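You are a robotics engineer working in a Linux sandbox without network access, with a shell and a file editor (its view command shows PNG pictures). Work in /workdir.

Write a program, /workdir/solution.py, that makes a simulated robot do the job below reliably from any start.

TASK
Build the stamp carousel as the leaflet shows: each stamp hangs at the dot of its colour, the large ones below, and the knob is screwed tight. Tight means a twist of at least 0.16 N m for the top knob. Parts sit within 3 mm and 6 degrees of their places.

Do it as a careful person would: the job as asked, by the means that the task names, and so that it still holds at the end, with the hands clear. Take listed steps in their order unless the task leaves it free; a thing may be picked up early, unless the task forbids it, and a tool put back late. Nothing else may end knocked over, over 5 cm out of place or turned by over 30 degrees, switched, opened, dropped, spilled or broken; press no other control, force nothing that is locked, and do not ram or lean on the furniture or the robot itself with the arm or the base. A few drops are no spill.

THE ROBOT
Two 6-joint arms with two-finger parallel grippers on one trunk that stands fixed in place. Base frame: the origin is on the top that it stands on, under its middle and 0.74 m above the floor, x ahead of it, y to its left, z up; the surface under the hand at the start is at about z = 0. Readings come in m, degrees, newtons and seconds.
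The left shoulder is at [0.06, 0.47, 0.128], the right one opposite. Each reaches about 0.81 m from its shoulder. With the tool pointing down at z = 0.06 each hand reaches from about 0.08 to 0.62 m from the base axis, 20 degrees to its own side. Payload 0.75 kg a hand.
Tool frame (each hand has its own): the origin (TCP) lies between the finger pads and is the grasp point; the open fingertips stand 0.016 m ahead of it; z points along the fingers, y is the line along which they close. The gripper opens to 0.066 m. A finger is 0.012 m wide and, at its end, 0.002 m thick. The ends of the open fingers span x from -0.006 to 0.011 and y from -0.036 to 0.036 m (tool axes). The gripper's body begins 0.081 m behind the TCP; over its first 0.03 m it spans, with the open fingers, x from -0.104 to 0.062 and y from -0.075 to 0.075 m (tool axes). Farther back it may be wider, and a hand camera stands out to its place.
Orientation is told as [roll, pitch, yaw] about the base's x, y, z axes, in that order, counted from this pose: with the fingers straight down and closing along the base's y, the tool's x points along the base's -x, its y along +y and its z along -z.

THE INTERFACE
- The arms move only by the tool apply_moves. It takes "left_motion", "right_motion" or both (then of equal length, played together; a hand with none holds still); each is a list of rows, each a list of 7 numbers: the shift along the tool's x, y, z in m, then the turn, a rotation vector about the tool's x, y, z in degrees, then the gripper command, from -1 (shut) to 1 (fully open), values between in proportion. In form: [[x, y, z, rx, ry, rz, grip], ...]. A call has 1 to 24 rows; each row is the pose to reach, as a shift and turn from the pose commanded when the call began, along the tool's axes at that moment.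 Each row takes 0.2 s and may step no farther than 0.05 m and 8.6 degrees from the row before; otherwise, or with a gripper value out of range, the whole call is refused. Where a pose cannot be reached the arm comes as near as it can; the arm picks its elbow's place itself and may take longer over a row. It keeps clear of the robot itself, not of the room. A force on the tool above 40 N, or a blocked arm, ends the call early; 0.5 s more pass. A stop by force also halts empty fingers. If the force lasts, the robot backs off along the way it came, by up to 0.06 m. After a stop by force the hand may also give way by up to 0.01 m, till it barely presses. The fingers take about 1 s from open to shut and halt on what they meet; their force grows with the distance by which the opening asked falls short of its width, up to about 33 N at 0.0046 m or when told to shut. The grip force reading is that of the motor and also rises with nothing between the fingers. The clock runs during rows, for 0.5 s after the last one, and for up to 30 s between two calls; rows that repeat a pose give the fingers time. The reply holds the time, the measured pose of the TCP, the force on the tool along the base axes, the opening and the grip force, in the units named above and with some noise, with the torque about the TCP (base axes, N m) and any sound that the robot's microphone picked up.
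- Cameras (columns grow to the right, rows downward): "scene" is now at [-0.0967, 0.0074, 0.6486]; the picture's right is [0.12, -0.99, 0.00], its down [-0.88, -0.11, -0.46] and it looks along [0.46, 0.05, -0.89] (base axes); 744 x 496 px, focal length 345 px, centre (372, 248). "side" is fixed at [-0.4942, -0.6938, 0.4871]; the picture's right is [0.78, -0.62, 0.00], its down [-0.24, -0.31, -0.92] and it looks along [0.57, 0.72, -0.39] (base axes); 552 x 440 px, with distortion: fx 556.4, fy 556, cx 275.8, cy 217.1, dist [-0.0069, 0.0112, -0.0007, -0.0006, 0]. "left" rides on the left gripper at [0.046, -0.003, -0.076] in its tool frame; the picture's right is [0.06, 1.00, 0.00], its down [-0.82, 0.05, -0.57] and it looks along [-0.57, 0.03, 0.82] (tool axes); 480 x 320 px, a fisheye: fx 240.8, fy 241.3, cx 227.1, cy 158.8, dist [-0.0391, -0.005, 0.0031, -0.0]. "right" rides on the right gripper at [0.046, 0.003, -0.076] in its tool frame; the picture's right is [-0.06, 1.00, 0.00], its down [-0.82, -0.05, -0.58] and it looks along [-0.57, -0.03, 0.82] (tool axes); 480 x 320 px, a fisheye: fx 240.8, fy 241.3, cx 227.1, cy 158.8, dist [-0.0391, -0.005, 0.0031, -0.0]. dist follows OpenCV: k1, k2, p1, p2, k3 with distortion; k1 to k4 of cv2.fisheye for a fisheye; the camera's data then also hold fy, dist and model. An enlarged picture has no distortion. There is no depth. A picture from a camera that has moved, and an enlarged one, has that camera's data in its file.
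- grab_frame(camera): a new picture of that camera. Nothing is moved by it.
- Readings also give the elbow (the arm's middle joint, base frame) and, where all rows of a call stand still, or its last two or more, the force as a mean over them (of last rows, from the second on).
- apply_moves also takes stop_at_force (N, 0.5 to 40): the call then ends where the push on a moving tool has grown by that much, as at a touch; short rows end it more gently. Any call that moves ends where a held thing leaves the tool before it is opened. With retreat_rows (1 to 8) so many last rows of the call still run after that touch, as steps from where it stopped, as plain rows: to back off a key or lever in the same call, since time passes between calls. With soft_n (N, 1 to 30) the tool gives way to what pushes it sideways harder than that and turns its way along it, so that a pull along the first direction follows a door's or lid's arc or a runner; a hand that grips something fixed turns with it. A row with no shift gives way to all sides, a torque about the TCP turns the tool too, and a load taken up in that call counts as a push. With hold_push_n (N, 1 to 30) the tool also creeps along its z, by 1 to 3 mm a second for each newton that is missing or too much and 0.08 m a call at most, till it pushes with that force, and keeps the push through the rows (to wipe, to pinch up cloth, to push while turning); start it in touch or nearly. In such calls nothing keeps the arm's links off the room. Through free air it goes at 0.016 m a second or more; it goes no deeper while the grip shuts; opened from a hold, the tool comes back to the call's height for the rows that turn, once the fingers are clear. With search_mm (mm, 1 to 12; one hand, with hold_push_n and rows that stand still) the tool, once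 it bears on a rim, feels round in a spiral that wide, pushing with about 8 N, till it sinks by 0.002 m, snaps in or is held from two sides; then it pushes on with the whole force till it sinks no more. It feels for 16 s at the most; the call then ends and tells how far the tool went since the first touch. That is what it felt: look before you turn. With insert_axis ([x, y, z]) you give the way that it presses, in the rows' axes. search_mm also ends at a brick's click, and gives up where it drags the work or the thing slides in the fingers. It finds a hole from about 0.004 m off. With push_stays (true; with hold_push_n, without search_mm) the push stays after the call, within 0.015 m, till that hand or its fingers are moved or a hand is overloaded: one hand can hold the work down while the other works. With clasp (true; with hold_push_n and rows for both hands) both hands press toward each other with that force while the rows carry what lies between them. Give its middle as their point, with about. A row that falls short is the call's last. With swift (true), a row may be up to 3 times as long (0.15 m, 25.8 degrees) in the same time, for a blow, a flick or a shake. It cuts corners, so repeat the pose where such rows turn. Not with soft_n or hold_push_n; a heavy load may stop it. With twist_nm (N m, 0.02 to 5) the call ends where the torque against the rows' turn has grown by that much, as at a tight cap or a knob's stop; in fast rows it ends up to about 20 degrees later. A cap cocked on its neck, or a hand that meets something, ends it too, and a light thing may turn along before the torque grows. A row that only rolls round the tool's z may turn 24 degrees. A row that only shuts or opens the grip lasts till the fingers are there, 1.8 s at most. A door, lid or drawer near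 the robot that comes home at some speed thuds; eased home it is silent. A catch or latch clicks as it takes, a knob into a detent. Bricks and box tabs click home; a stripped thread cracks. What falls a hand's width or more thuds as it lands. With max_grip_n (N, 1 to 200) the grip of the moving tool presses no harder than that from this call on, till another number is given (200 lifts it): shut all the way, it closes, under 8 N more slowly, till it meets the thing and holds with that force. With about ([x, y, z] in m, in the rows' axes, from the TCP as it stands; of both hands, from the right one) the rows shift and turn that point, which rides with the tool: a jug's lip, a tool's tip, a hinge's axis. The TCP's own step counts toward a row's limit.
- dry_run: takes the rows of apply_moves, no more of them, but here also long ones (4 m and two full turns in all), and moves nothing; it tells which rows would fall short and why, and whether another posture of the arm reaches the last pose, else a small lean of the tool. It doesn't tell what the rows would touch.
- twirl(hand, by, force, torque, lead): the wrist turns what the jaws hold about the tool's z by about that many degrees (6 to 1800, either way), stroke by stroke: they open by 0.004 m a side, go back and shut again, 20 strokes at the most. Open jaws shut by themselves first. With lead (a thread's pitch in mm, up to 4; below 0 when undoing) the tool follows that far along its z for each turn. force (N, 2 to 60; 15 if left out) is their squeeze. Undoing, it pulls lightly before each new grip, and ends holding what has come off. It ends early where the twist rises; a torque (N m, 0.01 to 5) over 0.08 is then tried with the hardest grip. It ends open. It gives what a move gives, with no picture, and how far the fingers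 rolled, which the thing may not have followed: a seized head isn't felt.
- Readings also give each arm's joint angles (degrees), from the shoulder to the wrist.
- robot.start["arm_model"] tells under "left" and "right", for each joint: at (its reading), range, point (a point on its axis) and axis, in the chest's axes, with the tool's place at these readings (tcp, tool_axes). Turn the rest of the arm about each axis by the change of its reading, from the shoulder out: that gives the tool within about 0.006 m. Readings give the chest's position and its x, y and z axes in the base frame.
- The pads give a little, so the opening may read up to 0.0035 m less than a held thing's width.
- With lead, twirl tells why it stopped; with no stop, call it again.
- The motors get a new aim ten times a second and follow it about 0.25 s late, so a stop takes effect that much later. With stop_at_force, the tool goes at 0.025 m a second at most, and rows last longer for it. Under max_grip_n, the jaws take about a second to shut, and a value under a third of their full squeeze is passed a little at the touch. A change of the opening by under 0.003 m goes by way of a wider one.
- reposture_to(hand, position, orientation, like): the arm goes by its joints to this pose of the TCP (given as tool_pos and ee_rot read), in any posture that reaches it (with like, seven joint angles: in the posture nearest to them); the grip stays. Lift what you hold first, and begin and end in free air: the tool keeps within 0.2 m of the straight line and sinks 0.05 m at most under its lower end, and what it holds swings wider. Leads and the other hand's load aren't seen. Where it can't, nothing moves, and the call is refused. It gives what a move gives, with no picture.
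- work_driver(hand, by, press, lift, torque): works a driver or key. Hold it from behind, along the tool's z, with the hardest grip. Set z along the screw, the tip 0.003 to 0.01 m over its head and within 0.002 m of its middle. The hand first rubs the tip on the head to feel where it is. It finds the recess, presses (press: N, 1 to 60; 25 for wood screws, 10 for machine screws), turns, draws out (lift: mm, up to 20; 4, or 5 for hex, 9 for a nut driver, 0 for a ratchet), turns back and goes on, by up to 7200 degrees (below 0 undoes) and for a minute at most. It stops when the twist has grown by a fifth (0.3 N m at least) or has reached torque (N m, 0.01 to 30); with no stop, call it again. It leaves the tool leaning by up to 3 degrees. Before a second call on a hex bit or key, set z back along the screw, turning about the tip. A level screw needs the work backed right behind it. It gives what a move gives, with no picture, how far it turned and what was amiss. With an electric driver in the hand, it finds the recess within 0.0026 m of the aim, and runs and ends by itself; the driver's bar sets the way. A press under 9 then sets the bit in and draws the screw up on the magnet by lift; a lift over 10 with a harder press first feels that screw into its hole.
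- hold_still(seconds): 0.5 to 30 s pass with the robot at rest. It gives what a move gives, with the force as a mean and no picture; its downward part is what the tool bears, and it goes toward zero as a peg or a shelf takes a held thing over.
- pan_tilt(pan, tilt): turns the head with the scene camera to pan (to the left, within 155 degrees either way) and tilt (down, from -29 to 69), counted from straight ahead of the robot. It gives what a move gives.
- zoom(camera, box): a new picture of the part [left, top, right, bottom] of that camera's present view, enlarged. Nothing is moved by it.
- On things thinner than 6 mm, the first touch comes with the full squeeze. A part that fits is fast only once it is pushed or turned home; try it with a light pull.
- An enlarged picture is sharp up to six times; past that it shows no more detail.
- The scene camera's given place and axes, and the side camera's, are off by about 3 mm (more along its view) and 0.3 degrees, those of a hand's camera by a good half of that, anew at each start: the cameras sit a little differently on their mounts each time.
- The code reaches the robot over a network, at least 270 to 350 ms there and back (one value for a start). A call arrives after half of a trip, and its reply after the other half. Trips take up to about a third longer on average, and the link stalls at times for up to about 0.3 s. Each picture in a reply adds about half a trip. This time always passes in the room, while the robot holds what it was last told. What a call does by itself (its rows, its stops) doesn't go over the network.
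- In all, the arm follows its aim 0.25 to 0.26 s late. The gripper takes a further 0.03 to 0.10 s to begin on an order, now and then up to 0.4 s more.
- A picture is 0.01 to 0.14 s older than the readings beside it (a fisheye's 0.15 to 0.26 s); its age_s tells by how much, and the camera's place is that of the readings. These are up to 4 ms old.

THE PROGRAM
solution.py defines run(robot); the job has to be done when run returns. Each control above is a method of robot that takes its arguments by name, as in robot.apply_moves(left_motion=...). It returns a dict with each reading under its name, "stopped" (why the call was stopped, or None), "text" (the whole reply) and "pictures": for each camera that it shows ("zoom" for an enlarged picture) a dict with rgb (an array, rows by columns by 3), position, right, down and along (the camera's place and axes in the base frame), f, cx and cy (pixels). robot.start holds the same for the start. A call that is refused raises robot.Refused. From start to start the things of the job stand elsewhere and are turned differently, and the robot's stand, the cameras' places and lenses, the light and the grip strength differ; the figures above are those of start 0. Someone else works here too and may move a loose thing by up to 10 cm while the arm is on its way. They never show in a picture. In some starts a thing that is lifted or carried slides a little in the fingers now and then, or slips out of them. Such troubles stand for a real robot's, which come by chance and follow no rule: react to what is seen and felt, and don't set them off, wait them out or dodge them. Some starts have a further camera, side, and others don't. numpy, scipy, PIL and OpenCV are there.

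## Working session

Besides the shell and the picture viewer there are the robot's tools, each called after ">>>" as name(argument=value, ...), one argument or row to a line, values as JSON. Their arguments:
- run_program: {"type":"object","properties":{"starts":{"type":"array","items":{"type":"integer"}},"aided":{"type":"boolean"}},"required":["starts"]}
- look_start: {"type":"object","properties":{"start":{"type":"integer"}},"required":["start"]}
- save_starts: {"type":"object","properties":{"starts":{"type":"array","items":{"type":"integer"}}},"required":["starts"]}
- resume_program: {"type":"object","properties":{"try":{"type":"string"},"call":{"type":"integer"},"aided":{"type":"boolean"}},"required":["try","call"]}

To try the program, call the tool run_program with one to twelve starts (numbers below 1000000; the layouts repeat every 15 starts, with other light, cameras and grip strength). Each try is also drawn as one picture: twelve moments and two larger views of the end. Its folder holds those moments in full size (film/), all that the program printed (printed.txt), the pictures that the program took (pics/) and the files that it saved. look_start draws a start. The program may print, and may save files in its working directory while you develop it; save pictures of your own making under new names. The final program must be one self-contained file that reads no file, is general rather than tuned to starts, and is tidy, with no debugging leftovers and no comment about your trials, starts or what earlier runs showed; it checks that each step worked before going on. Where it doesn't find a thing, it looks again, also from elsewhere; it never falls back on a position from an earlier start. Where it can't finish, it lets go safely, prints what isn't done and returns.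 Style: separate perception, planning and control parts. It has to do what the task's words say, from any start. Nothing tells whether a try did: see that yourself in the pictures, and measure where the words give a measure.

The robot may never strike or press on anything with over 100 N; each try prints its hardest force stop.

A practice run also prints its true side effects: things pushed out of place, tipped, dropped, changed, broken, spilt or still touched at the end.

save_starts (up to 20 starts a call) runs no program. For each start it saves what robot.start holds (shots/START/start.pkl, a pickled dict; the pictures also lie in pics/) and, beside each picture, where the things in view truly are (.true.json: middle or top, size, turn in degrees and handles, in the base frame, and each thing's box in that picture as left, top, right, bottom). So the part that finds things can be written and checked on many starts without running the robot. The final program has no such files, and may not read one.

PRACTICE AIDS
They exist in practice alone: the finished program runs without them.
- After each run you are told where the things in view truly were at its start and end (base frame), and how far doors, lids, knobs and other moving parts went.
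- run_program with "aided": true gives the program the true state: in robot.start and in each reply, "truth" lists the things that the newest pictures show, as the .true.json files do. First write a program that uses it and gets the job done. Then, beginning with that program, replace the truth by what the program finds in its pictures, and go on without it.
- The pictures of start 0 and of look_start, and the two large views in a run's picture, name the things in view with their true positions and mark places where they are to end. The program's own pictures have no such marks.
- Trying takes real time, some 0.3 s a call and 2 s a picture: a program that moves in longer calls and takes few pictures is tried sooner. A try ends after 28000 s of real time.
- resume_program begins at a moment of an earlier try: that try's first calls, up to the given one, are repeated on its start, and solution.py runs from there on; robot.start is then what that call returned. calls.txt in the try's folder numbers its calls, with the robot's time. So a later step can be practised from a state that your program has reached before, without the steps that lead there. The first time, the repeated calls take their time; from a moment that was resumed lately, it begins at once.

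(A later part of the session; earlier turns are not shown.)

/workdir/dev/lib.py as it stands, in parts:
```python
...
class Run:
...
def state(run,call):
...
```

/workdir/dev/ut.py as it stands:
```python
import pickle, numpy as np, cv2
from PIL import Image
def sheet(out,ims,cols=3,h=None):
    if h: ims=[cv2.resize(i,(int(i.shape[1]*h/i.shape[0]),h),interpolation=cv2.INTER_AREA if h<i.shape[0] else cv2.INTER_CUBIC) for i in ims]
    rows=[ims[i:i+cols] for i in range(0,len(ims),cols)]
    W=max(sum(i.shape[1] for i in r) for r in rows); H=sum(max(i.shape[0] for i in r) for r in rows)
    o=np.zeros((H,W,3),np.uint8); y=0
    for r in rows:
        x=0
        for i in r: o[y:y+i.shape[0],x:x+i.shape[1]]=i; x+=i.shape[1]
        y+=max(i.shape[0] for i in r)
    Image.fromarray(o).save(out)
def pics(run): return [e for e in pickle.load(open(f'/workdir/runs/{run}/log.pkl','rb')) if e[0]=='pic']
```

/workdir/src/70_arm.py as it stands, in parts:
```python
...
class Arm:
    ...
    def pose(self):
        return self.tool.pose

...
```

```bash
cd /workdir; cat src/10_geometry.py src/30_shapes.py src/40_views.py
```

```text
import itertools
import re
from contextlib import contextmanager, suppress
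from dataclasses import dataclass
from functools import partial

import cv2
import numpy as np
from scipy.linalg import block_diag
from scipy.optimize import linear_sum_assignment
from scipy.spatial.transform import Rotation

# =============================================================================
# Geometry
# =============================================================================

MM = 1e-3
DEG = np.pi / 180
UP = np.array([0.0, 0.0, 1.0])
TOOL_DOWN = np.diag([-1.0, 1.0, -1.0])
norm = np.linalg.norm


def unit(v):
    v = np.asarray(v, float)
    return v / np.maximum(norm(v, axis=-1, keepdims=True), 1e-12)


def skew(v):
    return np.array([[0, -v[2], v[1]], [v[2], 0, -v[0]], [-v[1], v[0], 0]])


def turn(v):
    """Rotation matrix of a rotation vector."""
    angle = norm(v)
    if angle < 1e-12:
        return np.eye(3)
    k = skew(np.asarray(v) / angle)
    return np.eye(3) + np.sin(angle) * k + (1 - np.cos(angle)) * k @ k


def rotvec(R):
    return Rotation.from_matrix(R).as_rotvec()


def swing(a, b):
    """Rotation vector of the shortest turn that takes direction a to b."""
    c = np.cross(a, b)
    return unit(c) * np.arctan2(norm(c), np.dot(a, b))


def wrap(angle):
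    return (angle + np.pi) % (2 * np.pi) - np.pi


def heading(angle):
    return np.array([np.cos(angle), np.sin(angle), 0.0])


def bearing(v):
    return float(np.arctan2(v[1], v[0]))


def flat(v):
    return np.asarray(v) * [1, 1, 0]


def leaning(towards, lean):
    """Tool axes with level jaws and the fingers leaning from straight down to a bearing."""
    return turn(UP * towards) @ turn([0, -lean, 0]) @ TOOL_DOWN


def spread(shift, angle):
    """Covariance of a pose from standard deviations in mm and degrees."""
    return np.diag(np.r_[np.ones(3) * shift * MM, np.ones(3) * angle * DEG] ** 2)


class Pose:
    """A rigid placement: position p and axes R."""

    def __init__(self, p=(0, 0, 0), R=None):
        self.p = np.array(p, float)
        self.R = np.eye(3) if R is None else np.array(R, float)

    def __call__(self, points):
        return np.asarray(points) @ self.R.T + self.p

    def __matmul__(self, other):
        return Pose(self(other.p), self.R @ other.R)

    def __add__(self, shift):
        return Pose(self.p + shift, self.R)

    def inv(self):
        return Pose(-self.R.T @ self.p, self.R.T)

    def moved(self, step):
        """This pose after a shift and a turn about its origin, both in outer axes."""
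        return Pose(self.p + step[:3], turn(step[3:]) @ self.R)

    def step_to(self, other):
        return np.r_[other.p - self.p, rotvec(other.R @ self.R.T)]

    def turned(self, v, about):
        R = turn(v)
        return Pose(about + R @ (self.p - about), R @ self.R)

    def towards(self, other, pitch, angle):
        """Even steps along the straight way to another pose, that one included."""
        step = self.step_to(other)
        count = int(max(norm(step[:3]) / pitch, norm(step[3:]) / angle)) + 1
        return [self.moved(step * (k + 1) / count) for k in range(count)]

    @property
    def axis(self):
        return self.R[:, 2]

    @property
    def tilt(self):
        return float(np.arccos(np.clip(self.R[2, 2], -1, 1)))

    @property
    def yaw(self):
        return bearing(self.R[:, 0])


def carry_twist(origin, to):
    """Matrix that restates a small shift and turn about one point as one about another."""
    A = np.eye(6)
    A[:3, 3:] = -skew(np.asarray(to) - origin)
    return A


def turn_twist(R):
    """Matrix that restates a small shift and turn in outer axes."""
    return block_diag(R, R)


# =============================================================================
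# Perception: shapes and the edges that they show
# =============================================================================


def beyond(*excess):
    """Distance from a solid, given how far points lie outside it in square directions."""
    excess = np.array(excess)
    return norm(np.maximum(excess, 0), axis=0) + np.minimum(excess.max(0), 0)


def cylinder_gap(points, radius, low, high):
    return beyond(np.hypot(points[:, 0], points[:, 1]) - radius,
                  np.maximum(low - points[:, 2], points[:, 2] - high))


class Piece:
    """A piece of a shape; by default it shows, hides and fills nothing."""

    skin = np.zeros((0, 3))

    def edges(self, eye):
        """Points of the outline as seen from eye, and the outline's direction at them."""
        return np.zeros((2, 0, 3))

    def hides(self, points, eye):
        """Which points lie behind this piece."""
        return np.zeros(len(points), bool)

    def gap(self, points):
        """How far points are from this piece."""
        return np.full(len(points), np.inf)


class Lathe(Piece):
    """A convex turned solid about z, from its (radius, height) profile in mm, bottom to top."""

    def __init__(self, profile, pitch=1.2):
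        self.r, self.z = np.array(profile, float).T * MM
        self.pitch = pitch * MM
        levels = np.linspace(self.z[0], self.z[-1], 2 + int(np.ptp(self.z) / (15 * MM)))
        self.skin = np.vstack([ring(self.r.max() / MM, z / MM, pitch=8).points for z in levels])

    def gap(self, points):
        return cylinder_gap(points, self.r.max(), self.z[0], self.z[-1])

    def edges(self, eye):
        r = np.r_[0, self.r, 0]
        z = np.r_[self.z[0], self.z, self.z[-1]]
        nr, nz = np.diff(z), -np.diff(r)
        reach = np.maximum(nr * np.hypot(eye[0], eye[1]), 1e-12)
        half = np.arccos(np.clip((nr * r[:-1] + nz * (z[:-1] - eye[2])) / reach, -1, 1))
        r, z, half = np.repeat(self.r, 2), np.repeat(self.z, 2), np.repeat(half, 2)[1:-1]
        along = np.r_[0, np.cumsum(norm([np.diff(r), np.diff(z), r[1:] * np.diff(half)], axis=0))]
        count = max(4, int(along[-1] / self.pitch))
        at = (np.arange(count) + 0.5) * along[-1] / count
        at = at[np.sin(np.interp(at, along, half)) > 1e-6]

        def trace(s, side):
            angle = bearing(eye) + side * np.interp(s, along, half)
            radius = np.interp(s, along, r)
            return np.c_[radius * np.cos(angle), radius * np.sin(angle), np.interp(s, along, z)]

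        points = [trace(at, side) for side in (1, -1)]
        ways = [side * (trace(at + 1e-4, side) - trace(at - 1e-4, side)) for side in (1, -1)]
        return np.vstack(points), unit(np.vstack(ways))

    def hides(self, points, eye, margin=0.4 * MM):
        d = eye - points
        dz = np.where(np.abs(d[:, 2]) < 1e-9, 1e-9, d[:, 2])
        a, b = (self.z[0] - points[:, 2]) / dz, (self.z[-1] - points[:, 2]) / dz
        first, last = np.maximum(np.minimum(a, b), 0), np.minimum(np.maximum(a, b), 1)
        nearest = -(points[:, :2] * d[:, :2]).sum(1) / np.maximum((d[:, :2] ** 2).sum(1), 1e-12)
        tries = [nearest] + [(z - points[:, 2]) / dz for z in self.z]
        q = points + np.clip(tries, first, np.maximum(first, last))[..., None] * d
        inside = np.hypot(q[..., 0], q[..., 1]) < np.interp(q[..., 2], self.z, self.r) + margin
        return inside.any(0) & (last > first + 1e-4)


class Curve(Piece):
    """A fixed edge, such as a printed dot or the mouth of a bore, seen from its +z side."""

    def __init__(self, points, ways):
        self.points, self.ways = points, unit(ways)

    def edges(self, eye):
        if unit(eye - self.points[0])[2] < 0.08:
            return self.points[:0], self.ways[:0]
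        return self.points, self.ways


def ring(radius, z, centre=(0, 0), pitch=1.2):
    angle = np.linspace(0, 2 * np.pi, max(12, int(2 * np.pi * radius / pitch)), endpoint=False)
    c, s = np.cos(angle), np.sin(angle)
    return Curve(np.c_[centre[0] + radius * c, centre[1] + radius * s, 0 * c + z] * MM,
                 np.c_[-s, c, 0 * c])


def polyline(corners, pitch=1.2):
    """Evenly spaced points and directions along corners given in mm."""
    points, ways = [], []
    for a, b in itertools.pairwise(np.array(corners, float)):
        count = max(1, round(norm(b - a) / pitch))
        points += [a + (b - a) * (k + 0.5) / count for k in range(count)]
        ways += [b - a] * count
    return np.array(points) * MM, unit(ways)


class Plate(Piece):
    """The slotted disc of a wheel."""

    def __init__(self, radius, slots, seat, thick, half_slot, flare, half_mouth):
        self.radius, self.slots, self.seat = radius * MM, slots, seat * MM
        self.thick, self.half_slot = thick * MM, half_slot * MM
        mouth = np.sqrt(radius ** 2 - half_mouth ** 2)
        corners = [(mouth, -half_mouth), (radius - flare, -half_slot)]
        corners += [(seat - half_slot * np.sin(a), -half_slot * np.cos(a))
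                    for a in np.linspace(0, np.pi, 11)]
        corners += [(radius - flare, half_slot)]
        start = np.arcsin(half_mouth / radius)
        corners += [(radius * np.cos(a), radius * np.sin(a))
                    for a in np.linspace(start, 2 * np.pi / slots - start, 25)]
        points, ways = polyline([(x, y, thick) for x, y in corners], 1.6)
        turns = [turn(UP * 2 * np.pi * k / slots) for k in range(slots)]
        self.points = np.vstack([points @ R.T for R in turns])
        self.ways = np.vstack([ways @ R.T for R in turns])
        self.skin = np.vstack([ring(r, 0, pitch=10).points for r in np.arange(radius, 15, -12)])

    def gap(self, points):
        return cylinder_gap(points, self.radius, 0, self.thick)

    def edges(self, eye):
        """The upper edge where the side wall is out of sight, and both edges where it shows."""
        facing = (np.cross(self.ways, UP) * unit(eye - self.points)).sum(1)
        lower = self.points - UP * self.thick
        upper_seen = (facing < 0) | (facing > 0.35)
        lower_seen = (facing >= 0) & ~self.hides(lower, eye)
        return (np.vstack([self.points[upper_seen], lower[lower_seen]]),
                np.vstack([self.ways[upper_seen], self.ways[lower_seen]]))

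    def hides(self, points, eye):
        d = eye - points
        hidden = np.zeros(len(points), bool)
        for z in (0, self.thick):
            t = (z - points[:, 2]) / np.where(np.abs(d[:, 2]) < 1e-9, 1e-9, d[:, 2])
            q = points + t[:, None] * d
            r = np.hypot(q[:, 0], q[:, 1])
            angle = wrap(np.arctan2(q[:, 1], q[:, 0]) * self.slots) / self.slots
            in_slot = np.hypot(np.minimum(r * np.cos(angle) - self.seat, 0),
                               r * np.sin(angle)) < self.half_slot
            near_mouth = (r > self.radius - 6 * MM) & (np.abs(r * np.sin(angle)) < 7 * MM)
            hidden |= (t > 1e-4) & (t < 1) & (r < self.radius) & ~in_slot & ~near_mouth
        return hidden


class Box(Piece):
    """A block between two corners given in mm."""

    def __init__(self, low, high):
        self.low, self.high = np.minimum(low, high) * MM, np.maximum(low, high) * MM
        ticks = [np.linspace(a, b, 2 + int((b - a) / (16 * MM)))
                 for a, b in zip(self.low, self.high)]
        lattice = np.array(list(itertools.product(*ticks)))
        self.skin = lattice[self.gap(lattice) > -1e-6]

    def gap(self, points):
        return beyond(*np.maximum(self.low - points, points - self.high).T)

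    def hides(self, points, eye):
        a, b = ((side - points) / (eye - points + 1e-12) for side in (self.low, self.high))
        return np.maximum(np.minimum(a, b).max(1), 1e-3) < np.minimum(np.maximum(a, b).min(1), 1)


class Shape:
    """A rigid thing made of named pieces that hide one another."""

    def __init__(self, **pieces):
        self.pieces = pieces
        self.skin = np.vstack([piece.skin for piece in pieces.values()])
        self.middle = (self.skin.min(0) + self.skin.max(0)) / 2
        self.size = norm(self.skin - self.middle, axis=1).max()

    def gap(self, points):
        return np.min([piece.gap(points) for piece in self.pieces.values()], axis=0)

    def edges(self, eye):
        """Visible edge points, their directions and the names of their pieces."""
        found = [(name, *piece.edges(eye)) for name, piece in self.pieces.items()]
        points = np.vstack([f[1] for f in found])
        ways = np.vstack([f[2] for f in found])
        names = np.concatenate([np.full(len(f[1]), f[0], object) for f in found])
        seen = np.ones(len(points), bool)
        for name, piece in self.pieces.items():
            seen &= (names == name) | ~piece.hides(points, eye)
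        return points[seen], ways[seen], names[seen]

    def hides(self, points, eye):
        return np.any([piece.hides(points, eye) for piece in self.pieces.values()], axis=0)


def gaps(points, solids, horizon=0.04):
    """How far each point is from the nearest of some (shape, pose), up to the horizon."""
    least = np.full(len(points), horizon)
    for shape, pose in solids:
        apart = points - pose(shape.middle)
        near = np.einsum("ij,ij->i", apart, apart) < (shape.size + horizon) ** 2
        if near.any():
            least[near] = np.minimum(least[near], shape.gap(pose.inv()(points[near])))
    return least


# =============================================================================
# Perception: pictures, and fitting shapes to their edges
# =============================================================================


class View:
    """A picture with its lens, and the camera's pose (x right, y down, z ahead)."""

    def __init__(self, picture, camera=None):
        self.camera = camera
        self.rgb = np.ascontiguousarray(picture["rgb"], np.uint8)
        self.size = np.array(self.rgb.shape[1::-1])
        self.focal = np.array([picture["f"], picture.get("fy", picture["f"])])
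        self.centre = np.array([picture["cx"], picture["cy"]])
        self.fisheye = picture["dist"] if picture.get("model") == "fisheye" else None
        axes = np.c_[picture["right"], picture["down"], picture["along"]]
        self.pose = Pose(picture["position"], Rotation.from_matrix(axes).as_matrix())
        self._tones = self._ridges = None

    def project(self, points):
        """Array coordinates (column, row) of points."""
        q = (np.asarray(points) - self.pose.p) @ self.pose.R
        if self.fisheye is None:
            plane = q[..., :2] / np.maximum(q[..., 2:], 1e-4)
        else:
            angle = np.arctan2(norm(q[..., :2], axis=-1, keepdims=True), q[..., 2:])
            plane = unit(q[..., :2]) * angle * np.polyval([*self.fisheye[::-1], 1], angle ** 2)
        return plane * self.focal + self.centre - 0.5

    def shows(self, pixels, border=3):
        return ((pixels > border) & (pixels < self.size - 1 - border)).all(-1)

    def paint(self, centre, radius):
        """The median colour of a round patch, against the camera's white."""
        ticks = np.linspace(-1, 1, 9)
        disc = np.array([(a, b, 0) for a in ticks for b in ticks if a * a + b * b <= 1])
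        pixels = self.project(centre + radius * disc @ self.pose.R.T)
        return np.median(sample(self.rgb, pixels), axis=0) / self.camera.white

    @property
    def tones(self):
        """The picture in Lab, with colour weighted up against shading."""
        if self._tones is None:
            lab = cv2.cvtColor(self.rgb.astype(np.float32) / 255, cv2.COLOR_RGB2Lab)
            self._tones = cv2.GaussianBlur(lab * np.float32([1, 1.4, 1.4]), (0, 0), 0.8)
        return self._tones

    @property
    def ridges(self):
        """Thin edges as a field of doubled angles, of nearly equal weight, weak or strong."""
        if self._ridges is None:
            soft = cv2.GaussianBlur(self.tones, (0, 0), 0.8)
            gx, gy = (cv2.Sobel(soft, cv2.CV_32F, *d, scale=1 / 8) for d in ((1, 0), (0, 1)))
            xx, xy, yy = (gx * gx).sum(2), (gx * gy).sum(2), (gy * gy).sum(2)
            power = xx + yy
            angle = 0.5 * np.arctan2(2 * xy, xx - yy)
            u, v = np.meshgrid(*(np.arange(n, dtype=np.float32) for n in self.size))
            beside = [cv2.remap(power, u + k * np.cos(angle), v + k * np.sin(angle),
                                cv2.INTER_LINEAR) for k in (-1, 1, -3, 3)]
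            crest = (power >= beside[0]) & (power >= beside[1])
            weight = crest / (power + beside[2] + beside[3] + 0.4)
            self._ridges = np.dstack([(xx - yy) * weight, 2 * xy * weight]).astype(np.float32)
        return self._ridges


def sample(image, pixels):
    """Image values at an array of (column, row) positions."""
    pixels = np.asarray(pixels, np.float32)
    grid = pixels.reshape(len(pixels), -1, 2)
    values = cv2.remap(image, grid, None, cv2.INTER_LINEAR, borderMode=cv2.BORDER_REPLICATE)
    return values.reshape(pixels.shape[:-1] + image.shape[2:])


def colour_gap(seen, name):
    """How unlike a named paint a colour is, allowing for shade and for some sheen."""
    seen, paint = ((c - np.mean(c)) / max(np.max(c), 0.05) for c in (seen, np.array(PAINTS[name])))
    strength = np.clip(seen @ paint / max(paint @ paint, 1e-9), 0.7, 1.15)
    return norm(seen - strength * paint)


class Outline:
    """The edges that things should show in a view: points, pixels and normals in the picture.

    Things and screens are (shape, pose); screens only hide.
    """

    def __init__(self, view, things, screens=()):
        points, ways, names, owners = [], [], [], []
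        for k, (shape, pose) in enumerate(things):
            p, w, n = shape.edges(pose.inv()(view.pose.p))
            points.append(pose(p))
            ways.append(w @ pose.R.T)
            names.append(n)
            owners.append(np.full(len(p), k))
        points, ways, owners = np.vstack(points), np.vstack(ways), np.concatenate(owners)
        keep = np.flatnonzero(view.shows(view.project(points)))
        for k, (shape, pose) in enumerate([*things, *screens]):
            others = keep[owners[keep] != k]
            if len(others):
                back = pose.inv()
                keep = np.setdiff1d(keep, others[shape.hides(back(points[others]),
                                                             back(view.pose.p))])
        self.points, self.owners = points[keep], owners[keep]
        self.names = np.concatenate(names)[keep]
        self.pixels = view.project(self.points)
        self.ways = unit(view.project(self.points + 1e-4 * ways[keep]) - self.pixels)
        self.normals = self.ways[:, ::-1] * [-1, 1]

    def __len__(self):
        return len(self.points)

    def best_shifts(self, field, reach, blur, count):
        """(score, shift in pixels) for the shifts that lay this outline best on a field of edges."""
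        stride = max(1, int(blur * 0.8))
        n = int(reach / stride) + 1
        pad = n * stride
        field = cv2.copyMakeBorder(field, pad, pad, pad, pad, cv2.BORDER_CONSTANT)
        score = np.zeros((2 * n + 1, 2 * n + 1), np.float32)
        chosen = np.linspace(0, len(self) - 1, min(len(self), 300)).astype(int)
        for (u, v), (nx, ny) in zip(np.rint(self.pixels[chosen]).astype(int), self.normals[chosen]):
            window = field[v:v + 2 * pad + 1:stride, u:u + 2 * pad + 1:stride]
            score += np.maximum(window @ np.float32([nx * nx - ny * ny, 2 * nx * ny]), 0)
        shifts = np.dstack(np.meshgrid(*[np.arange(-n, n + 1) * stride] * 2))
        score *= np.maximum(1 - 0.2 * (norm(shifts, axis=2) / pad) ** 2, 0)
        peaks = score >= cv2.dilate(score, np.ones((5, 5)))
        return [(score[peaks][k], shifts[peaks][k]) for k in np.argsort(-score[peaks])[:count]]

    def offsets(self, view, reach):
        """For each point the distance along its normal to the likeliest edge, and its weight."""
        steps = np.arange(-int(reach) - 3, int(reach) + 4)
        across = self.pixels[:, None] + steps[:, None] * self.normals[:, None]
        lanes = [sample(view.tones, across + k * self.ways[:, None]) for k in (-1.3, 0, 1.3)]
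        mean = sum(lanes) / 3
        slope = norm(mean[:, 2:] - mean[:, :-2], axis=2) / 2
        askew = norm(lanes[2] - lanes[0], axis=2)[:, 2:-2] / 2.6
        left, mid, right = slope[:, :-2], slope[:, 1:-1], slope[:, 2:]
        bend = np.maximum(2 * mid - left - right, 1e-6)
        place = steps[2:-2] + np.clip(0.5 * (right - left) / bend, -0.5, 0.5)
        crest = (mid >= left) & (mid >= right) & (askew < 0.5 * mid + 0.1)
        sure = crest * mid ** 2 / (mid ** 2 + 0.7) * bend / (bend + 0.15)
        best = np.argmax(sure * mid ** 0.25 * np.exp(-(place / reach) ** 2), axis=1)
        rows = np.arange(len(best))
        return place[rows, best], sure[rows, best]


class Fit:
    """A pose found from edges: its covariance, and the share of the outline that was seen."""

    def __init__(self, guess, cov, outline, step=(0,) * 6, info=None, hits=()):
        self.guess, self.step, self.pose = guess, np.array(step), guess.moved(np.array(step))
        self.cov, self.info, self.outline = cov, info, outline
        self.support = float(np.sum(hits))
        self.share = self.support / len(hits) if self.support else 0.0


def pixel_slopes(view, points, origin):
    """How the pixels of points move with a shift and a turn about origin: (n, 2, 6)."""
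    base = view.project(points)
    by_shift = np.stack([(view.project(points + 1e-5 * e) - base) / 1e-5 for e in np.eye(3)], 2)
    return np.concatenate([by_shift, np.cross((points - origin)[:, None], by_shift)], 2)


def fit_pose(view, things, guess, cov, screens=(), tries=3):
    """Finds the pose of a frame from the edges of things that are fixed in it.

    guess and cov are what is known beforehand; things are placed in that frame, screens outside.
    """
    prior = np.linalg.inv(cov)

    def outline_at(step):
        pose = guess.moved(step)
        return Outline(view, [(shape, pose @ local) for shape, local in things], screens)

    def refine(step, reach):
        while len(outline := outline_at(step)) >= 10:
            offset, sure = outline.offsets(view, reach)
            rows = np.einsum("ni,nij->nj", outline.normals,
                             pixel_slopes(view, outline.points, guess.p + step[:3]))
            change = np.zeros(6)
            for width in (0.7 * reach, 0.45 * reach, 0.3 * reach, 0.3 * reach):
                miss = offset - rows @ change
                weight = sure / (1 + (miss / width) ** 2) ** 2
                weighted = rows.T * weight / max(1, weight.sum() / 25) / (0.4 * reach) ** 2
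                info = weighted @ rows
                change += np.linalg.solve(info + prior, weighted @ miss - prior @ (step + change))
            step = step + change
            if reach <= 2:
                hits = (np.abs(offset - rows @ change) < 1.3) * np.minimum(1, 2 * sure)
                return Fit(guess, np.linalg.inv(info + prior), outline, step, info, hits)
            reach = max(2, reach * 0.72)
        return Fit(guess, cov, outline)

    outline = outline_at(np.zeros(6))
    if len(outline) < 10:
        return Fit(guess, cov, outline)

    # The doubt splits into a shift of the whole outline and warps of it. All shifts are tried,
    # at several amounts of the largest warp.
    slopes = pixel_slopes(view, outline.points, guess.p)
    whole = slopes.mean(0)
    doubt = whole @ cov @ whole.T + np.eye(2)
    gain = cov @ whole.T @ np.linalg.inv(doubt)
    root = np.linalg.cholesky(cov - gain @ whole @ cov)
    rows = np.einsum("ni,nij->nj", outline.normals, slopes)
    _, warps, ways = np.linalg.svd(rows @ root / np.sqrt(len(rows)), full_matrices=False)
    count = min(int(warps[0] / 2), 6)
    warp = norm([warps[0] / (count + 1), *warps[1:]])
    reach, blur = min(3 * np.sqrt(norm(doubt, 2)), 160), np.clip(0.7 * warp, 1.5, 4)
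    field = cv2.GaussianBlur(view.ridges, (0, 0), blur)
    starts = []
    for k in range(-count, count + 1):
        step = root @ ways[0] * 2.5 * k / (count + 0.5)
        starts += [(score * (1 - step @ prior @ step / 100), step + gain @ shift)
                   for score, shift in outline_at(step).best_shifts(field, reach, blur, tries)]
    starts.sort(key=lambda start: -start[0])
    fits = [refine(step, np.clip(3 * warp, 5, 16)) for score, step in starts[:tries + count // 2]
            if score >= 0.7 * starts[0][0]]
    return max(fits, key=lambda fit: fit.support / (1 + fit.step @ prior @ fit.step / 100))


def box_round(view, points, margin, aspect):
    """The box of a whole picture that shows points with margin metres round them."""
    points = np.atleast_2d(points)
    pixels = view.project(points) + 0.5
    pad = margin * view.focal[0] / norm(points - view.pose.p, axis=1, keepdims=True)
    low, high = (np.clip(p, 0, view.size) for p in ((pixels - pad).min(0), (pixels + pad).max(0)))
    half = np.array([aspect, 1]) * np.clip(((high - low) / [aspect, 1]).max() / 2,
                                           view.size[1] / 12, view.size[1] / 2)
    middle = np.clip((low + high) / 2, half, view.size - half)
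    return [int(round(x)) for x in (*(middle - half), *(middle + half))]
```

```bash
cd /workdir; cat src/20_chain.py src/45_belief.py; cat dev/t5.py dev/resume.py dev/sum.sh dev/show.py
```

```text
class Chain:
    """Kinematics of one arm: waist, shoulder, elbow, forearm roll, wrist bend and wrist roll."""

    def __init__(self, start, hand):
        model = start["arm_model"][hand]
        shoulder, elbow, wrist = (np.array(model["point"][k]) for k in (1, 3, 5))
        self.shoulder = shoulder + start["chest position"]
        self.upper, self.fore = norm(elbow - shoulder), norm(wrist - elbow)
        self.hand = norm(model["tcp"] - wrist)
        ahead = np.cross(model["axis"][1], UP)
        self.crook = (np.arctan2((elbow - shoulder) @ ahead, (elbow - shoulder)[2])
                      - model["at"][1] * DEG)
        self.limits = np.array(model["range"])[[0, 1, 3, 4, 5, 6]] * DEG

    def links(self, q):
        """The tool's pose, and each joint's axis with a point on it."""
        waist = turn(UP * q[0])
        elbow = self.shoulder + self.upper * waist @ turn([0, q[1] + self.crook, 0])[:, 2]
        fore = waist @ turn([0, q[1] + q[2], 0]) @ turn(UP * q[3])
        wrist = elbow + self.fore * fore[:, 2]
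        R = fore @ turn([0, q[4], 0]) @ turn(UP * q[5])
        axes = np.array([UP, waist[:, 1], waist[:, 1], fore[:, 2], fore[:, 1], R[:, 2]])
        points = np.array([self.shoulder, self.shoulder, elbow, wrist, wrist, wrist])
        return Pose(wrist + self.hand * R[:, 2], R), axes, points

    def pose(self, q):
        return self.links(q)[0]

    def jacobian(self, q):
        pose, axes, points = self.links(q)
        return np.vstack([np.cross(axes, pose.p - points).T, axes.T])

    def joints(self, pose):
        """Joint angles for a pose, with the elbow up and the wrist bent forwards."""
        d = pose.p - self.hand * pose.axis - self.shoulder
        a, b, c = self.upper, self.fore, norm(d)
        lift = np.arccos(np.clip((a * a + c * c - b * b) / (2 * a * c), -1, 1))
        bend = np.arccos(np.clip((c * c - a * a - b * b) / (2 * a * b), -1, 1))
        q = [bearing(d), np.arctan2(norm(d[:2]), d[2]) - lift - self.crook, bend + self.crook]
        W = (turn(UP * q[0]) @ turn([0, q[1] + q[2], 0])).T @ pose.R
        return np.array([*q, np.arctan2(W[1, 2], W[0, 2]), np.arccos(np.clip(W[2, 2], -1, 1)),
                         np.arctan2(W[2, 1], -W[2, 0])])

    def loads(self, q):
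        """Roughly the torque of the arm's own weight on each joint, in N m."""
        pose, axes, points = self.links(q)
        weights = [(6.0, points[2], 1), (8.0, points[3], 2), (3.4, pose.p, 5)]
        return np.array([sum(axes[j] @ np.cross(at - points[j], -w * UP)
                             for w, at, last in weights if j <= last) for j in range(6)])


# =============================================================================
# Perception: one joint estimate of where cameras, hands and parts truly are
# =============================================================================


class Belief:
    """A Kalman filter over the small errors of all frames."""

    def __init__(self):
        self.cov = np.zeros((0, 0))
        self.frames = []

    def enrol(self, frame, cov):
        """Adds a frame; where its errors stand in the state."""
        self.frames.append(frame)
        self.cov = block_diag(self.cov, cov)
        return slice(len(self.cov) - len(cov), len(self.cov))

    def correct(self, slopes, step, before, after):
        """Shares out a measured step whose covariance went from before to after."""
        gain = self.cov @ slopes.T @ np.linalg.inv(before)
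        self.cov -= gain @ (before - after) @ gain.T
        self.cov = (self.cov + self.cov.T) / 2
        for frame in self.frames:
            frame.absorb(gain[frame.span] @ step)


class Anchor:
    """A frame that is taken as exactly known."""

    def __init__(self, belief, pose):
        self.belief, self.pose = belief, pose

    @property
    def reading(self):
        return self.pose

    def note(self, reading):
        self.pose = reading

    def slopes(self, origin):
        return np.zeros((6, len(self.belief.cov)))


class Frame:
    """A pose in a parent frame, known to within a covariance."""

    def __init__(self, parent, local, cov):
        self.belief, self.parent, self.local = parent.belief, parent, local
        self.span = self.belief.enrol(self, cov)

    @property
    def pose(self):
        return self.parent.pose @ self.local

    def slopes(self, origin):
        """How this frame shifts, and turns about origin, with the errors of the whole state."""
        slopes = self.parent.slopes(origin)
        slopes[:, self.span] += carry_twist(self.pose.p, origin) @ turn_twist(self.parent.pose.R)
        return slopes

    def absorb(self, step):
        self.local = self.local.moved(step)

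    def loosen(self, cov):
        """Adds doubt, given in the base's axes."""
        back = turn_twist(self.parent.pose.R.T)
        self.belief.cov[self.span, self.span] += back @ cov @ back.T

    def place(self, parent, local, cov):
        """Starts afresh at a pose."""
        self.parent, self.local = parent, local
        self.belief.cov[self.span] = self.belief.cov[:, self.span] = 0
        self.loosen(cov)

    def attach(self, parent):
        """Stays where it is, and moves with another parent from now on."""
        pose = self.pose
        change = np.eye(len(self.belief.cov))
        change[self.span] = turn_twist(parent.pose.R.T) @ (self.slopes(pose.p)
                                                           - parent.slopes(pose.p))
        self.belief.cov = change @ self.belief.cov @ change.T
        self.parent, self.local = parent, parent.pose.inv() @ pose


class Tool:
    """Where a hand truly is, given the motors' angles q.

    Its errors: six joint offsets, and a passing one (play in the gears) that fades as it travels.
    """

    PASSING = spread(0.8, 0.25)

    def __init__(self, belief, start, hand):
        self.belief, self.hand, self.chain = belief, hand, Chain(start, hand)
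        self.offsets, self.passing = np.zeros((2, 6))
        doubt = np.diag((np.array([0.8, 0.8, 0.8, 2, 2, 2.5]) * DEG) ** 2)
        self.span = belief.enrol(self, block_diag(doubt, self.PASSING))
        self.reading = self.q = self.width = None
        self.barred = []
        self.read(start)

    def read(self, reply):
        angles = Rotation.from_euler("xyz", reply[f"{self.hand}_ee_rot"], degrees=True)
        self.note(Pose(reply[f"{self.hand}_tool_pos"], angles.as_matrix() @ TOOL_DOWN))
        self.width = reply[f"{self.hand}_width"]

    def note(self, reading):
        step = (self.reading or reading).step_to(reading)
        self.reading, self.q = reading, self.chain.joints(reading)
        kept = np.exp(-(norm(step[:3]) + 0.1 * norm(step[3:]) + 3 * MM) / 0.08)
        span, cov = slice(self.span.start + 6, self.span.stop), self.belief.cov
        self.passing *= kept
        cov[span] *= kept
        cov[:, span] *= kept
        cov[span, span] += (1 - kept ** 2) * self.PASSING

    @property
    def pose(self):
        return self.pose_at(self.q)

    def pose_at(self, q):
        return self.chain.pose(q + self.offsets).moved(self.passing)

    def joints(self, pose):
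        return self.chain.joints(pose.moved(-self.passing)) - self.offsets

    def slopes(self, origin):
        slopes = np.zeros((6, len(self.belief.cov)))
        slopes[:, self.span] = np.c_[self.chain.jacobian(self.q + self.offsets), np.eye(6)]
        return carry_twist(self.pose.p, origin) @ slopes

    def absorb(self, step):
        self.offsets += step[:6]
        self.passing += step[6:]


class Camera(Frame):
    """A camera on the head or on a hand, which sits a little differently from what is told."""

    def __init__(self, robot, name, carrier, cov):
        self.robot, self.name = robot, name
        self.lens = View(robot.start["pictures"][name], self)
        self.told_mount = carrier.reading.inv() @ self.lens.pose
        super().__init__(carrier, self.told_mount, cov)
        pixels = self.lens.rgb[::4, ::4].reshape(-1, 3)
        pixels = pixels[pixels.max(1) < 250]
        self.white = np.median(pixels[pixels.min(1) >= np.percentile(pixels.min(1), 85)], axis=0)

    def view(self, points=None, margin=0.0):
        """A new picture; with points, one enlarged to show them and margin metres round them."""
        if points is None:
            picture = self.robot.grab_frame(camera=self.name)["pictures"][self.name]
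        else:
            self.lens.pose = self.pose
            aspect = self.lens.size[0] / self.lens.size[1] if self.lens.fisheye is None else 1
            box = box_round(self.lens, points, margin, aspect)
            picture = self.robot.zoom(camera=self.name, box=box)["pictures"]["zoom"]
        view = View(picture, self)
        self.parent.note(view.pose @ self.told_mount.inv())
        view.pose = self.pose
        return view


from lib import *
import time,os
for n in sys.argv[1:]:
    r=Run(n); L=open(r.dir+'/log.txt').read()
    c=int(re.search(r'\[(\d+) \d+s\] == start_knob',L)[1]); j=state(r,c); w=j.world; t=time.time()
    x=plan_grasp(w,['left','right'],w.knob,KNOB.leans,[(0,w.foot.pose(UP*(POST_TOP+.008)))])
    def show(part,x):
        if not x: return print(n,part.name,None)
        h,p=x; P=Planner(w,h,opening_for(part),ignoring=[part,*w.tools.values()],margin=.008)
        print(n,part.name,h,'d %.3f lean %.0f'%(norm(flat(part.pose.p-P.chain.shoulder)),180-p.tilt/DEG),np.round(w.tools[h].joints(p)/DEG),'cost %.1f'%P.cost(p,p+HOVER))
    show(w.knob,x)
    c=int(re.search(r'\[(\d+) \d+s\] == hang_next',L)[1]); j=state(r,c); w=j.world
    for s in (w.large_wheel.stamps[2],w.small_wheel.stamps[0]): show(s,plan_grasp(w,['right'],s,s.kind.leans))
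from lib import *
import base64
r=Run(sys.argv[1]); c=int(sys.argv[2]); s=[e for e in r.other if e[0]=='state' and e[1]==c][0]
open('/workdir/solution.py','a').write('\n_CALL=%d\n_STATE=%r\n'%(c,base64.b64encode(s[2])))
#!/bin/bash
cd /workdir/runs; for r in $1*; do echo "#### $r $(tail -1 $r/log.txt | cut -c1-40)"; grep -E "SETBACK|LOSE|>>|UNSEEN|REFUSED|Traceback|-- (set_down|look_c|spot_f)" $r/log.txt | grep -v -E "UNSEEN (foot|.* scene)" | cut -c1-${2:-170} | head -${3:-14}; done
from lib import *
r=Run(sys.argv[1]); h=int(sys.argv[2]); cols=int(sys.argv[3]); I=[]
for a in sys.argv[4:]:
    if a[0]=='p':
        im=r.pic(int(a[1:]))['rgb']; im=(255*(im/255.)**.8).astype(np.uint8); im=im[::-1,::-1].copy() if im.shape[1]==480 else im; cv2.putText(im,a,(3,16),0,.55,(0,255,255),2); I.append(im)
    else: I.append(r.overlay(int(a.lstrip('r')),2 if h>520 else 1,a[0]=='r'))
sheet('/workdir/pics/a.png',I,cols,h)
```

```bash
cd /workdir/runs; ls -d 017*; for r in 017*start16 017*start28 017*start32; do echo "## $r"; grep -n -E "==|SETBACK|LOSE|found|INJECT|look_closer|seen (.*stamp)" $r/log.txt | grep -B4 -A3 -m1 "no way to take" | cut -c1-190; done; echo; grep -E "^\[(26[5-9]|27[0-8]) " 017*start28/log.txt | cut -c1-260
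```

```text
017_start16
017_start18
017_start24
017_start28
017_start29
017_start32
## 017_start16
239:[161 244s] == hang_next large wheel
241:[162 244s]   -- look_closer pink large stamp
246:[165 274s]     seen pink large stamp right [ 135.7 -224.9   25.9] tilt 98.2 yaw 158.3 err [-0.9  0.5  0.2] true tilt 97
247:[165 274s]   LOSE pink large stamp [ 135.7 -224.9   25.9] tilt 98.2 yaw 158.3 err [-0.9  0.5  0.2] true tilt 97
248:[165 274s] SETBACK there is no way to take the pink large stamp
249:[165 274s] == recover
258:[170 278s]   found pink large stamp fit 274 0.80 [ 137.8 -226.7   20.9] tilt 98.1 yaw 157.5 err [ 1.  -1.7 -4.9] true tilt 97
259:[170 278s] == hang_next large wheel
## 017_start28
440:[284 465s] == hang_next large wheel
442:[285 465s]   -- look_closer red large stamp
447:[288 486s]     seen red large stamp right [ 128.3 -166.4   26.6] tilt 99.3 yaw 25.2 err [-8.4 -2.5  0.3] true tilt 97
448:[288 486s]   LOSE red large stamp [ 128.3 -166.4   26.6] tilt 99.3 yaw 25.2 err [-8.4 -2.5  0.3] true tilt 97
449:[288 486s] SETBACK there is no way to take the red large stamp
450:[288 486s] == recover
459:[293 491s]   found red large stamp fit 460 0.78 [ 130.6 -168.1   20.2] tilt 98.8 yaw 26.0 err [-5.9 -4.6 -5.9] true tilt 97
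460:[293 491s] == hang_next large wheel
## 017_start32
714:[438 673s] == hang_next small wheel
716:[439 673s]   -- look_closer white small stamp
721:[442 690s]     seen white small stamp right [ 143.3 -157.6   18.2] tilt 93.1 yaw -145.9 err [-3.8 -0.7 -0.3] true tilt 92
722:[442 690s]   LOSE white small stamp [ 143.3 -157.6   18.2] tilt 93.1 yaw -145.9 err [-3.8 -0.7 -0.3] true tilt 92
723:[442 690s] SETBACK there is no way to take the white small stamp
724:[442 690s] == recover
735:[448 694s]   found white small stamp fit 596 0.63 [ 145.  -158.7   14. ] tilt 92.7 yaw -145.9 err [-2.1 -1.9 -4.2] true tilt 92
736:[448 694s] == hang_next small wheel

[266 433s]   found red large stamp fit 379 0.91 [ 141.2 -207.5    4.3] tilt 0.1 yaw 0.0 err [-7.8 -4.4 -4.2] true tilt 0
[266 433s] == hang_next large wheel
[267 433s]     stock rela:380 0.97/166 whsm:381 0.88/132 resm:382 0.96/127 yesm:383 0.90/111 grsm:384 0.93/151 blsm:385 0.97/139
[267 433s]   -- take right red large stamp 
[267 433s]     route [[287.0, -364.0, 180.0], [141.0, -207.0, 89.0]] worst [0.0, 0.0, 0.0] 0.4s
[269 449s]     travel right [ 141. -207.   89.] miss [ 0.5 -0.2  1.1] q [ 73. -15. 134.   2.  48.   3.] F [0.4, 0.5, 3.2] w 38.0
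[270 449s]       fit 386 right LARGE_STAMP 1 share 0.94 n 144 [-1.7  2.3  3.2] [ 0.8 -0.1 -0. ] chi 2 0.1s
[270 449s]     seen red large stamp right [ 139.7 -206.     8.2] tilt 0.4 yaw -0.0 err [-9.4 -3.2 -0.3] true tilt 0
[271 452s]     glide miss [-0.   0.3  0.6] F [0.9, 1.0, 3.2] w 38.0
[272 453s]     grip (0, 25) 22.8 F [0.6, 0.3, 3.8] w 21.6
[273 455s]     glide miss [ 0.2 -0.5  0.1] F [0.6, -0.1, -4.5] w 21.6 load [ 139.5 -206.4   30.3] tilt 0.4 yaw -0.0 err [-8.6 -2.6 -0.2] true tilt 1
[273 455s]     route [[139.0, -206.0, 85.0], [149.0, -144.0, 130.0]] worst [0.0, 0.0, 0.9] 0.4s
[275 458s]   >> apply_moves stopped in row 7 (right hand): the held thing left the tool; the commanded pose is now the measured one
[275 458s]   LOSE red large stamp [ 158.7 -112.    58.3] tilt 0.7 yaw 4.5 no truth
[276 460s] SETBACK the red large stamp slipped out of the right hand
[276 460s] == recover
[276 460s]     route [[144.0, -159.0, 138.0], [286.0, -364.0, 180.0]] worst [0.1, 0.0, 0.0] 0.3s
[278 464s]     travel right [ 286. -364.  180.] miss [-4.5 -4.5 -4. ] q [ 25. -20. 121.   2.  77.   2.] F [1.3, 0.1, -4.4] w 38.0
```

```bash
cd /workdir/dev; cat > t6.py <<'E'
from lib import *
r=Run('017_start28'); j=state(r,276); w=j.world
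for p in w.kit:
    if not p.lost: print(p.name,np.round(p.pose.p*1e3),p.fitted)
for c in (273,274,275,276):
    n,kw,rep=r.calls[c]; print(c,n,{k:(np.round(v,3) if isinstance(v,list) else v) for k,v in kw.items()}); print({k:v for k,v in rep.items() if k.startswith('right') or k=='stopped'})
for t in r.calls[275][2].get('truth',[]) or []: print(t['name'],t['centre'],t['tilt'])
E
python3 t6.py; grep -E "^\[(25[0-9]|26[0-6]) " ../runs/017*start28/log.txt | cut -c1-200 | grep -v "fit "
```

```text
foot [136.   6.   0.] False
short sleeve [136.   6.  22.] True
long sleeve [128. 163.   8.] False
knob [  6. 334.   8.] False
large wheel [136.   6.  70.] True
orange large stamp [194. -28.  41.] True
yellow large stamp [202.  23.  42.] True
green large stamp [169.  64.  41.] True
teal large stamp [119.  71.  41.] True
blue large stamp [77. 41. 41.] True
purple large stamp [ 71. -10.  42.] True
pink large stamp [102. -52.  42.] True
small wheel [ 17. 201.   8.] False
white small stamp [   8. -345.    8.] False
red small stamp [  71. -228.    8.] False
yellow small stamp [   5. -170.    8.] False
green small stamp [ 138. -343.    8.] False
blue small stamp [  72. -286.    8.] False
273 apply_moves {'right_motion': array([[-0.01,  0.  , -0.01,  0.11, -1.21, -0.05, -1.  ],
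       [-0.01,  0.  , -0.02,  0.07, -1.22, -0.1 , -1.  ],
       [-0.01,  0.  , -0.02,  0.04, -1.22, -0.16, -1.  ],
       [-0.01,  0.  , -0.03,  0.01, -1.23, -0.2 , -1.  ]])}
{'stopped': None, 'right_tool_pos': [0.1373, -0.1925, 0.0893], 'right_ee_rot': [2.1, -14.1, 69.1], 'right_wrist_force': [0.6, -0.1, -4.5], 'right_ft_torque': [0.07, -0.04, 0.06], 'right_width': 0.0216, 'right_grasp_force': 22.7, 'right_joint angles': [73.8, -15.1, 0.0, 135.1, 1.3, 45.8, 3.5], 'right_elbow': [0.0539, -0.49, 0.4329], "right joints allow a turn about the tool's z of": [170.0, -180.0]}
274 dry_run {'right_motion': array([[-0.01,  0.  , -0.  , -0.09,  0.76, -0.94, -1.  ],
       [-0.03,  0.01, -0.01, -0.35,  0.88, -2.08, -1.  ],
       [-0.05,  0.01, -0.02, -0.62,  0.99, -3.23, -1.  ],
       [-0.07,  0.01, -0.03, -0.9 ,  1.1 , -4.39, -1.  ],
       [-0.08,  0.01, -0.01, -0.89,  1.05, -4.37, -1.  ],
       [-0.1 ,  0.02, -0.  , -0.87,  1.  , -4.34, -1.  ],
       [-0.11,  0.02,  0.01, -0.85,  0.96, -4.31, -1.  ]])}
{'stopped': None}
275 apply_moves {'right_motion': array([[-0.02,  0.  , -0.  , -0.18,  0.84, -1.34, -1.  ],
       [-0.04,  0.01, -0.01, -0.45,  0.97, -2.47, -1.  ],
       [-0.05,  0.01, -0.02, -0.72,  1.09, -3.62, -1.  ],
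       [-0.07,  0.02, -0.02, -1.  ,  1.21, -4.79, -1.  ],
       [-0.08,  0.02, -0.01, -0.99,  0.99, -4.76, -1.  ],
       [-0.1 ,  0.02, -0.  , -0.97,  0.97, -4.73, -1.  ],
       [-0.11,  0.02,  0.01, -0.95,  0.95, -4.7 , -1.  ]])}
{'stopped': 'stopped in row 7 (right hand): the held thing left the tool; the commanded pose is now the measured one', 'right_tool_pos': [0.1554, -0.0972, 0.1177], 'right_ee_rot': [1.7, -13.2, 73.9], 'right_wrist_force': [2.4, 6.6, -0.3], 'right_ft_torque': [0.09, 0.01, 0.1], 'right_width': 0.0, 'right_grasp_force': 15.9, 'right_joint angles': [74.8, 0.5, 0.0, 112.1, 1.9, 54.2, -0.2], 'right_elbow': [0.0761, -0.41, 0.427], "right joints allow a turn about the tool's z of": [170.0, -170.0]}
276 apply_moves {'right_motion': array([[0.  , 0.  , 0.  , 0.  , 0.  , 0.  , 0.14]])}
{'stopped': None, 'right_tool_pos': [0.1543, -0.0975, 0.118], 'right_ee_rot': [2.1, -13.2, 73.7], 'right_wrist_force': [1.3, 7.0, -0.2], 'right_mean force': [1.66, 7.33, -0.55], 'right_ft_torque': [0.06, -0.06, -0.07], 'right_width': 0.038, 'right_grasp_force': 0.0, 'right_joint angles': [74.8, 0.4, 0.0, 112.3, 2.3, 54.2, -0.3], 'right_elbow': [0.076, -0.411, 0.4279], "right joints allow a turn about the tool's z of": [170.0, -170.0]}
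carousel foot [0.143, 0.009, 0.09] 0
short sleeve [0.143, 0.009, 0.046] 0
large wheel [0.142, 0.009, 0.08] 0
large stamp [0.113, -0.175, 0.022] 97
large stamp [0.202, -0.024, 0.068] 0
large stamp [0.208, 0.027, 0.068] 0
large stamp [0.176, 0.069, 0.068] 0
large stamp [0.125, 0.075, 0.068] 0
large stamp [0.083, 0.043, 0.069] 0
large stamp [0.078, -0.008, 0.069] 0
large stamp [0.109, -0.05, 0.069] 0
long sleeve [0.134, 0.165, 0.037] 0
small wheel [0.023, 0.202, 0.018] 0
small stamp [0.018, -0.344, 0.035] 0
small stamp [0.08, -0.225, 0.035] 0
small stamp [0.013, -0.169, 0.035] 0
[250 414s]     seen red large stamp right [ 135.5 -225.3    8. ] tilt 0.0 yaw -0.0 err [-9.5 -2.3 -0.5] true tilt 0
[251 417s]     glide miss [ 0.2 -0.5  1.1] F [-0.3, 1.3, 3.3] w 37.6
[252 418s]     settle 1 [ 0.2 -0.3  0.7] trim [ 0.05  0.    0.01 -0.03  0.    0.02]
[253 419s]     grip (0, 25) 22.4 F [1.3, 1.2, 0.8] w 21.6
[254 421s]     glide miss [ 0.6 -0.5 -0.3] F [1.4, -0.1, -5.1] w 21.6 load [ 136.1 -225.9   29.7] tilt 0.1 yaw -0.1 err [-8.9 -2.8  0.2] true tilt 0
[254 421s]     route [[136.0, -226.0, 83.0], [149.0, -144.0, 129.0]] worst [0.0, 0.0, 0.9] 0.4s
[256 423s]   >> INJECT red large stamp [ 140.4 -205.5   42. ] tilt 0.2 yaw 0.8
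[258 427s]   LOSE red large stamp [161.8 -98.   50.7] tilt 0.2 yaw 4.7 no truth
[259 428s] SETBACK the red large stamp slipped out of the right hand
[259 428s] == recover
[259 428s]     route [[149.0, -144.0, 130.0], [286.0, -364.0, 180.0]] worst [0.0, 0.0, 0.0] 0.3s
[261 433s]     travel right [ 286. -364.  180.] miss [0.  0.6 0.4] q [ 25. -20. 119.   2.  77.   3.] F [5.7, 3.0, 0.9] w 38.0
[262 433s]     seen foot scene [136.    6.1   0.2] tilt 0.1 yaw 0.0 err [-7.  -2.8  0.7] true tilt 0
[262 433s]     seen large wheel scene [135.7   6.2  70.4] tilt 0.2 yaw 104.6 err [-6.3 -2.6  0.4] true tilt 0
[263 433s]     stock losl:368 0.83/141 kn:369 0.90/97 smwh:370 0.95/421 whsm:371 0.89/134 resm:372 0.89/118 yesm:373 0.86/107 grsm:374 0.91/148 blsm:375 0.90/130
[266 433s] == hang_next large wheel
```

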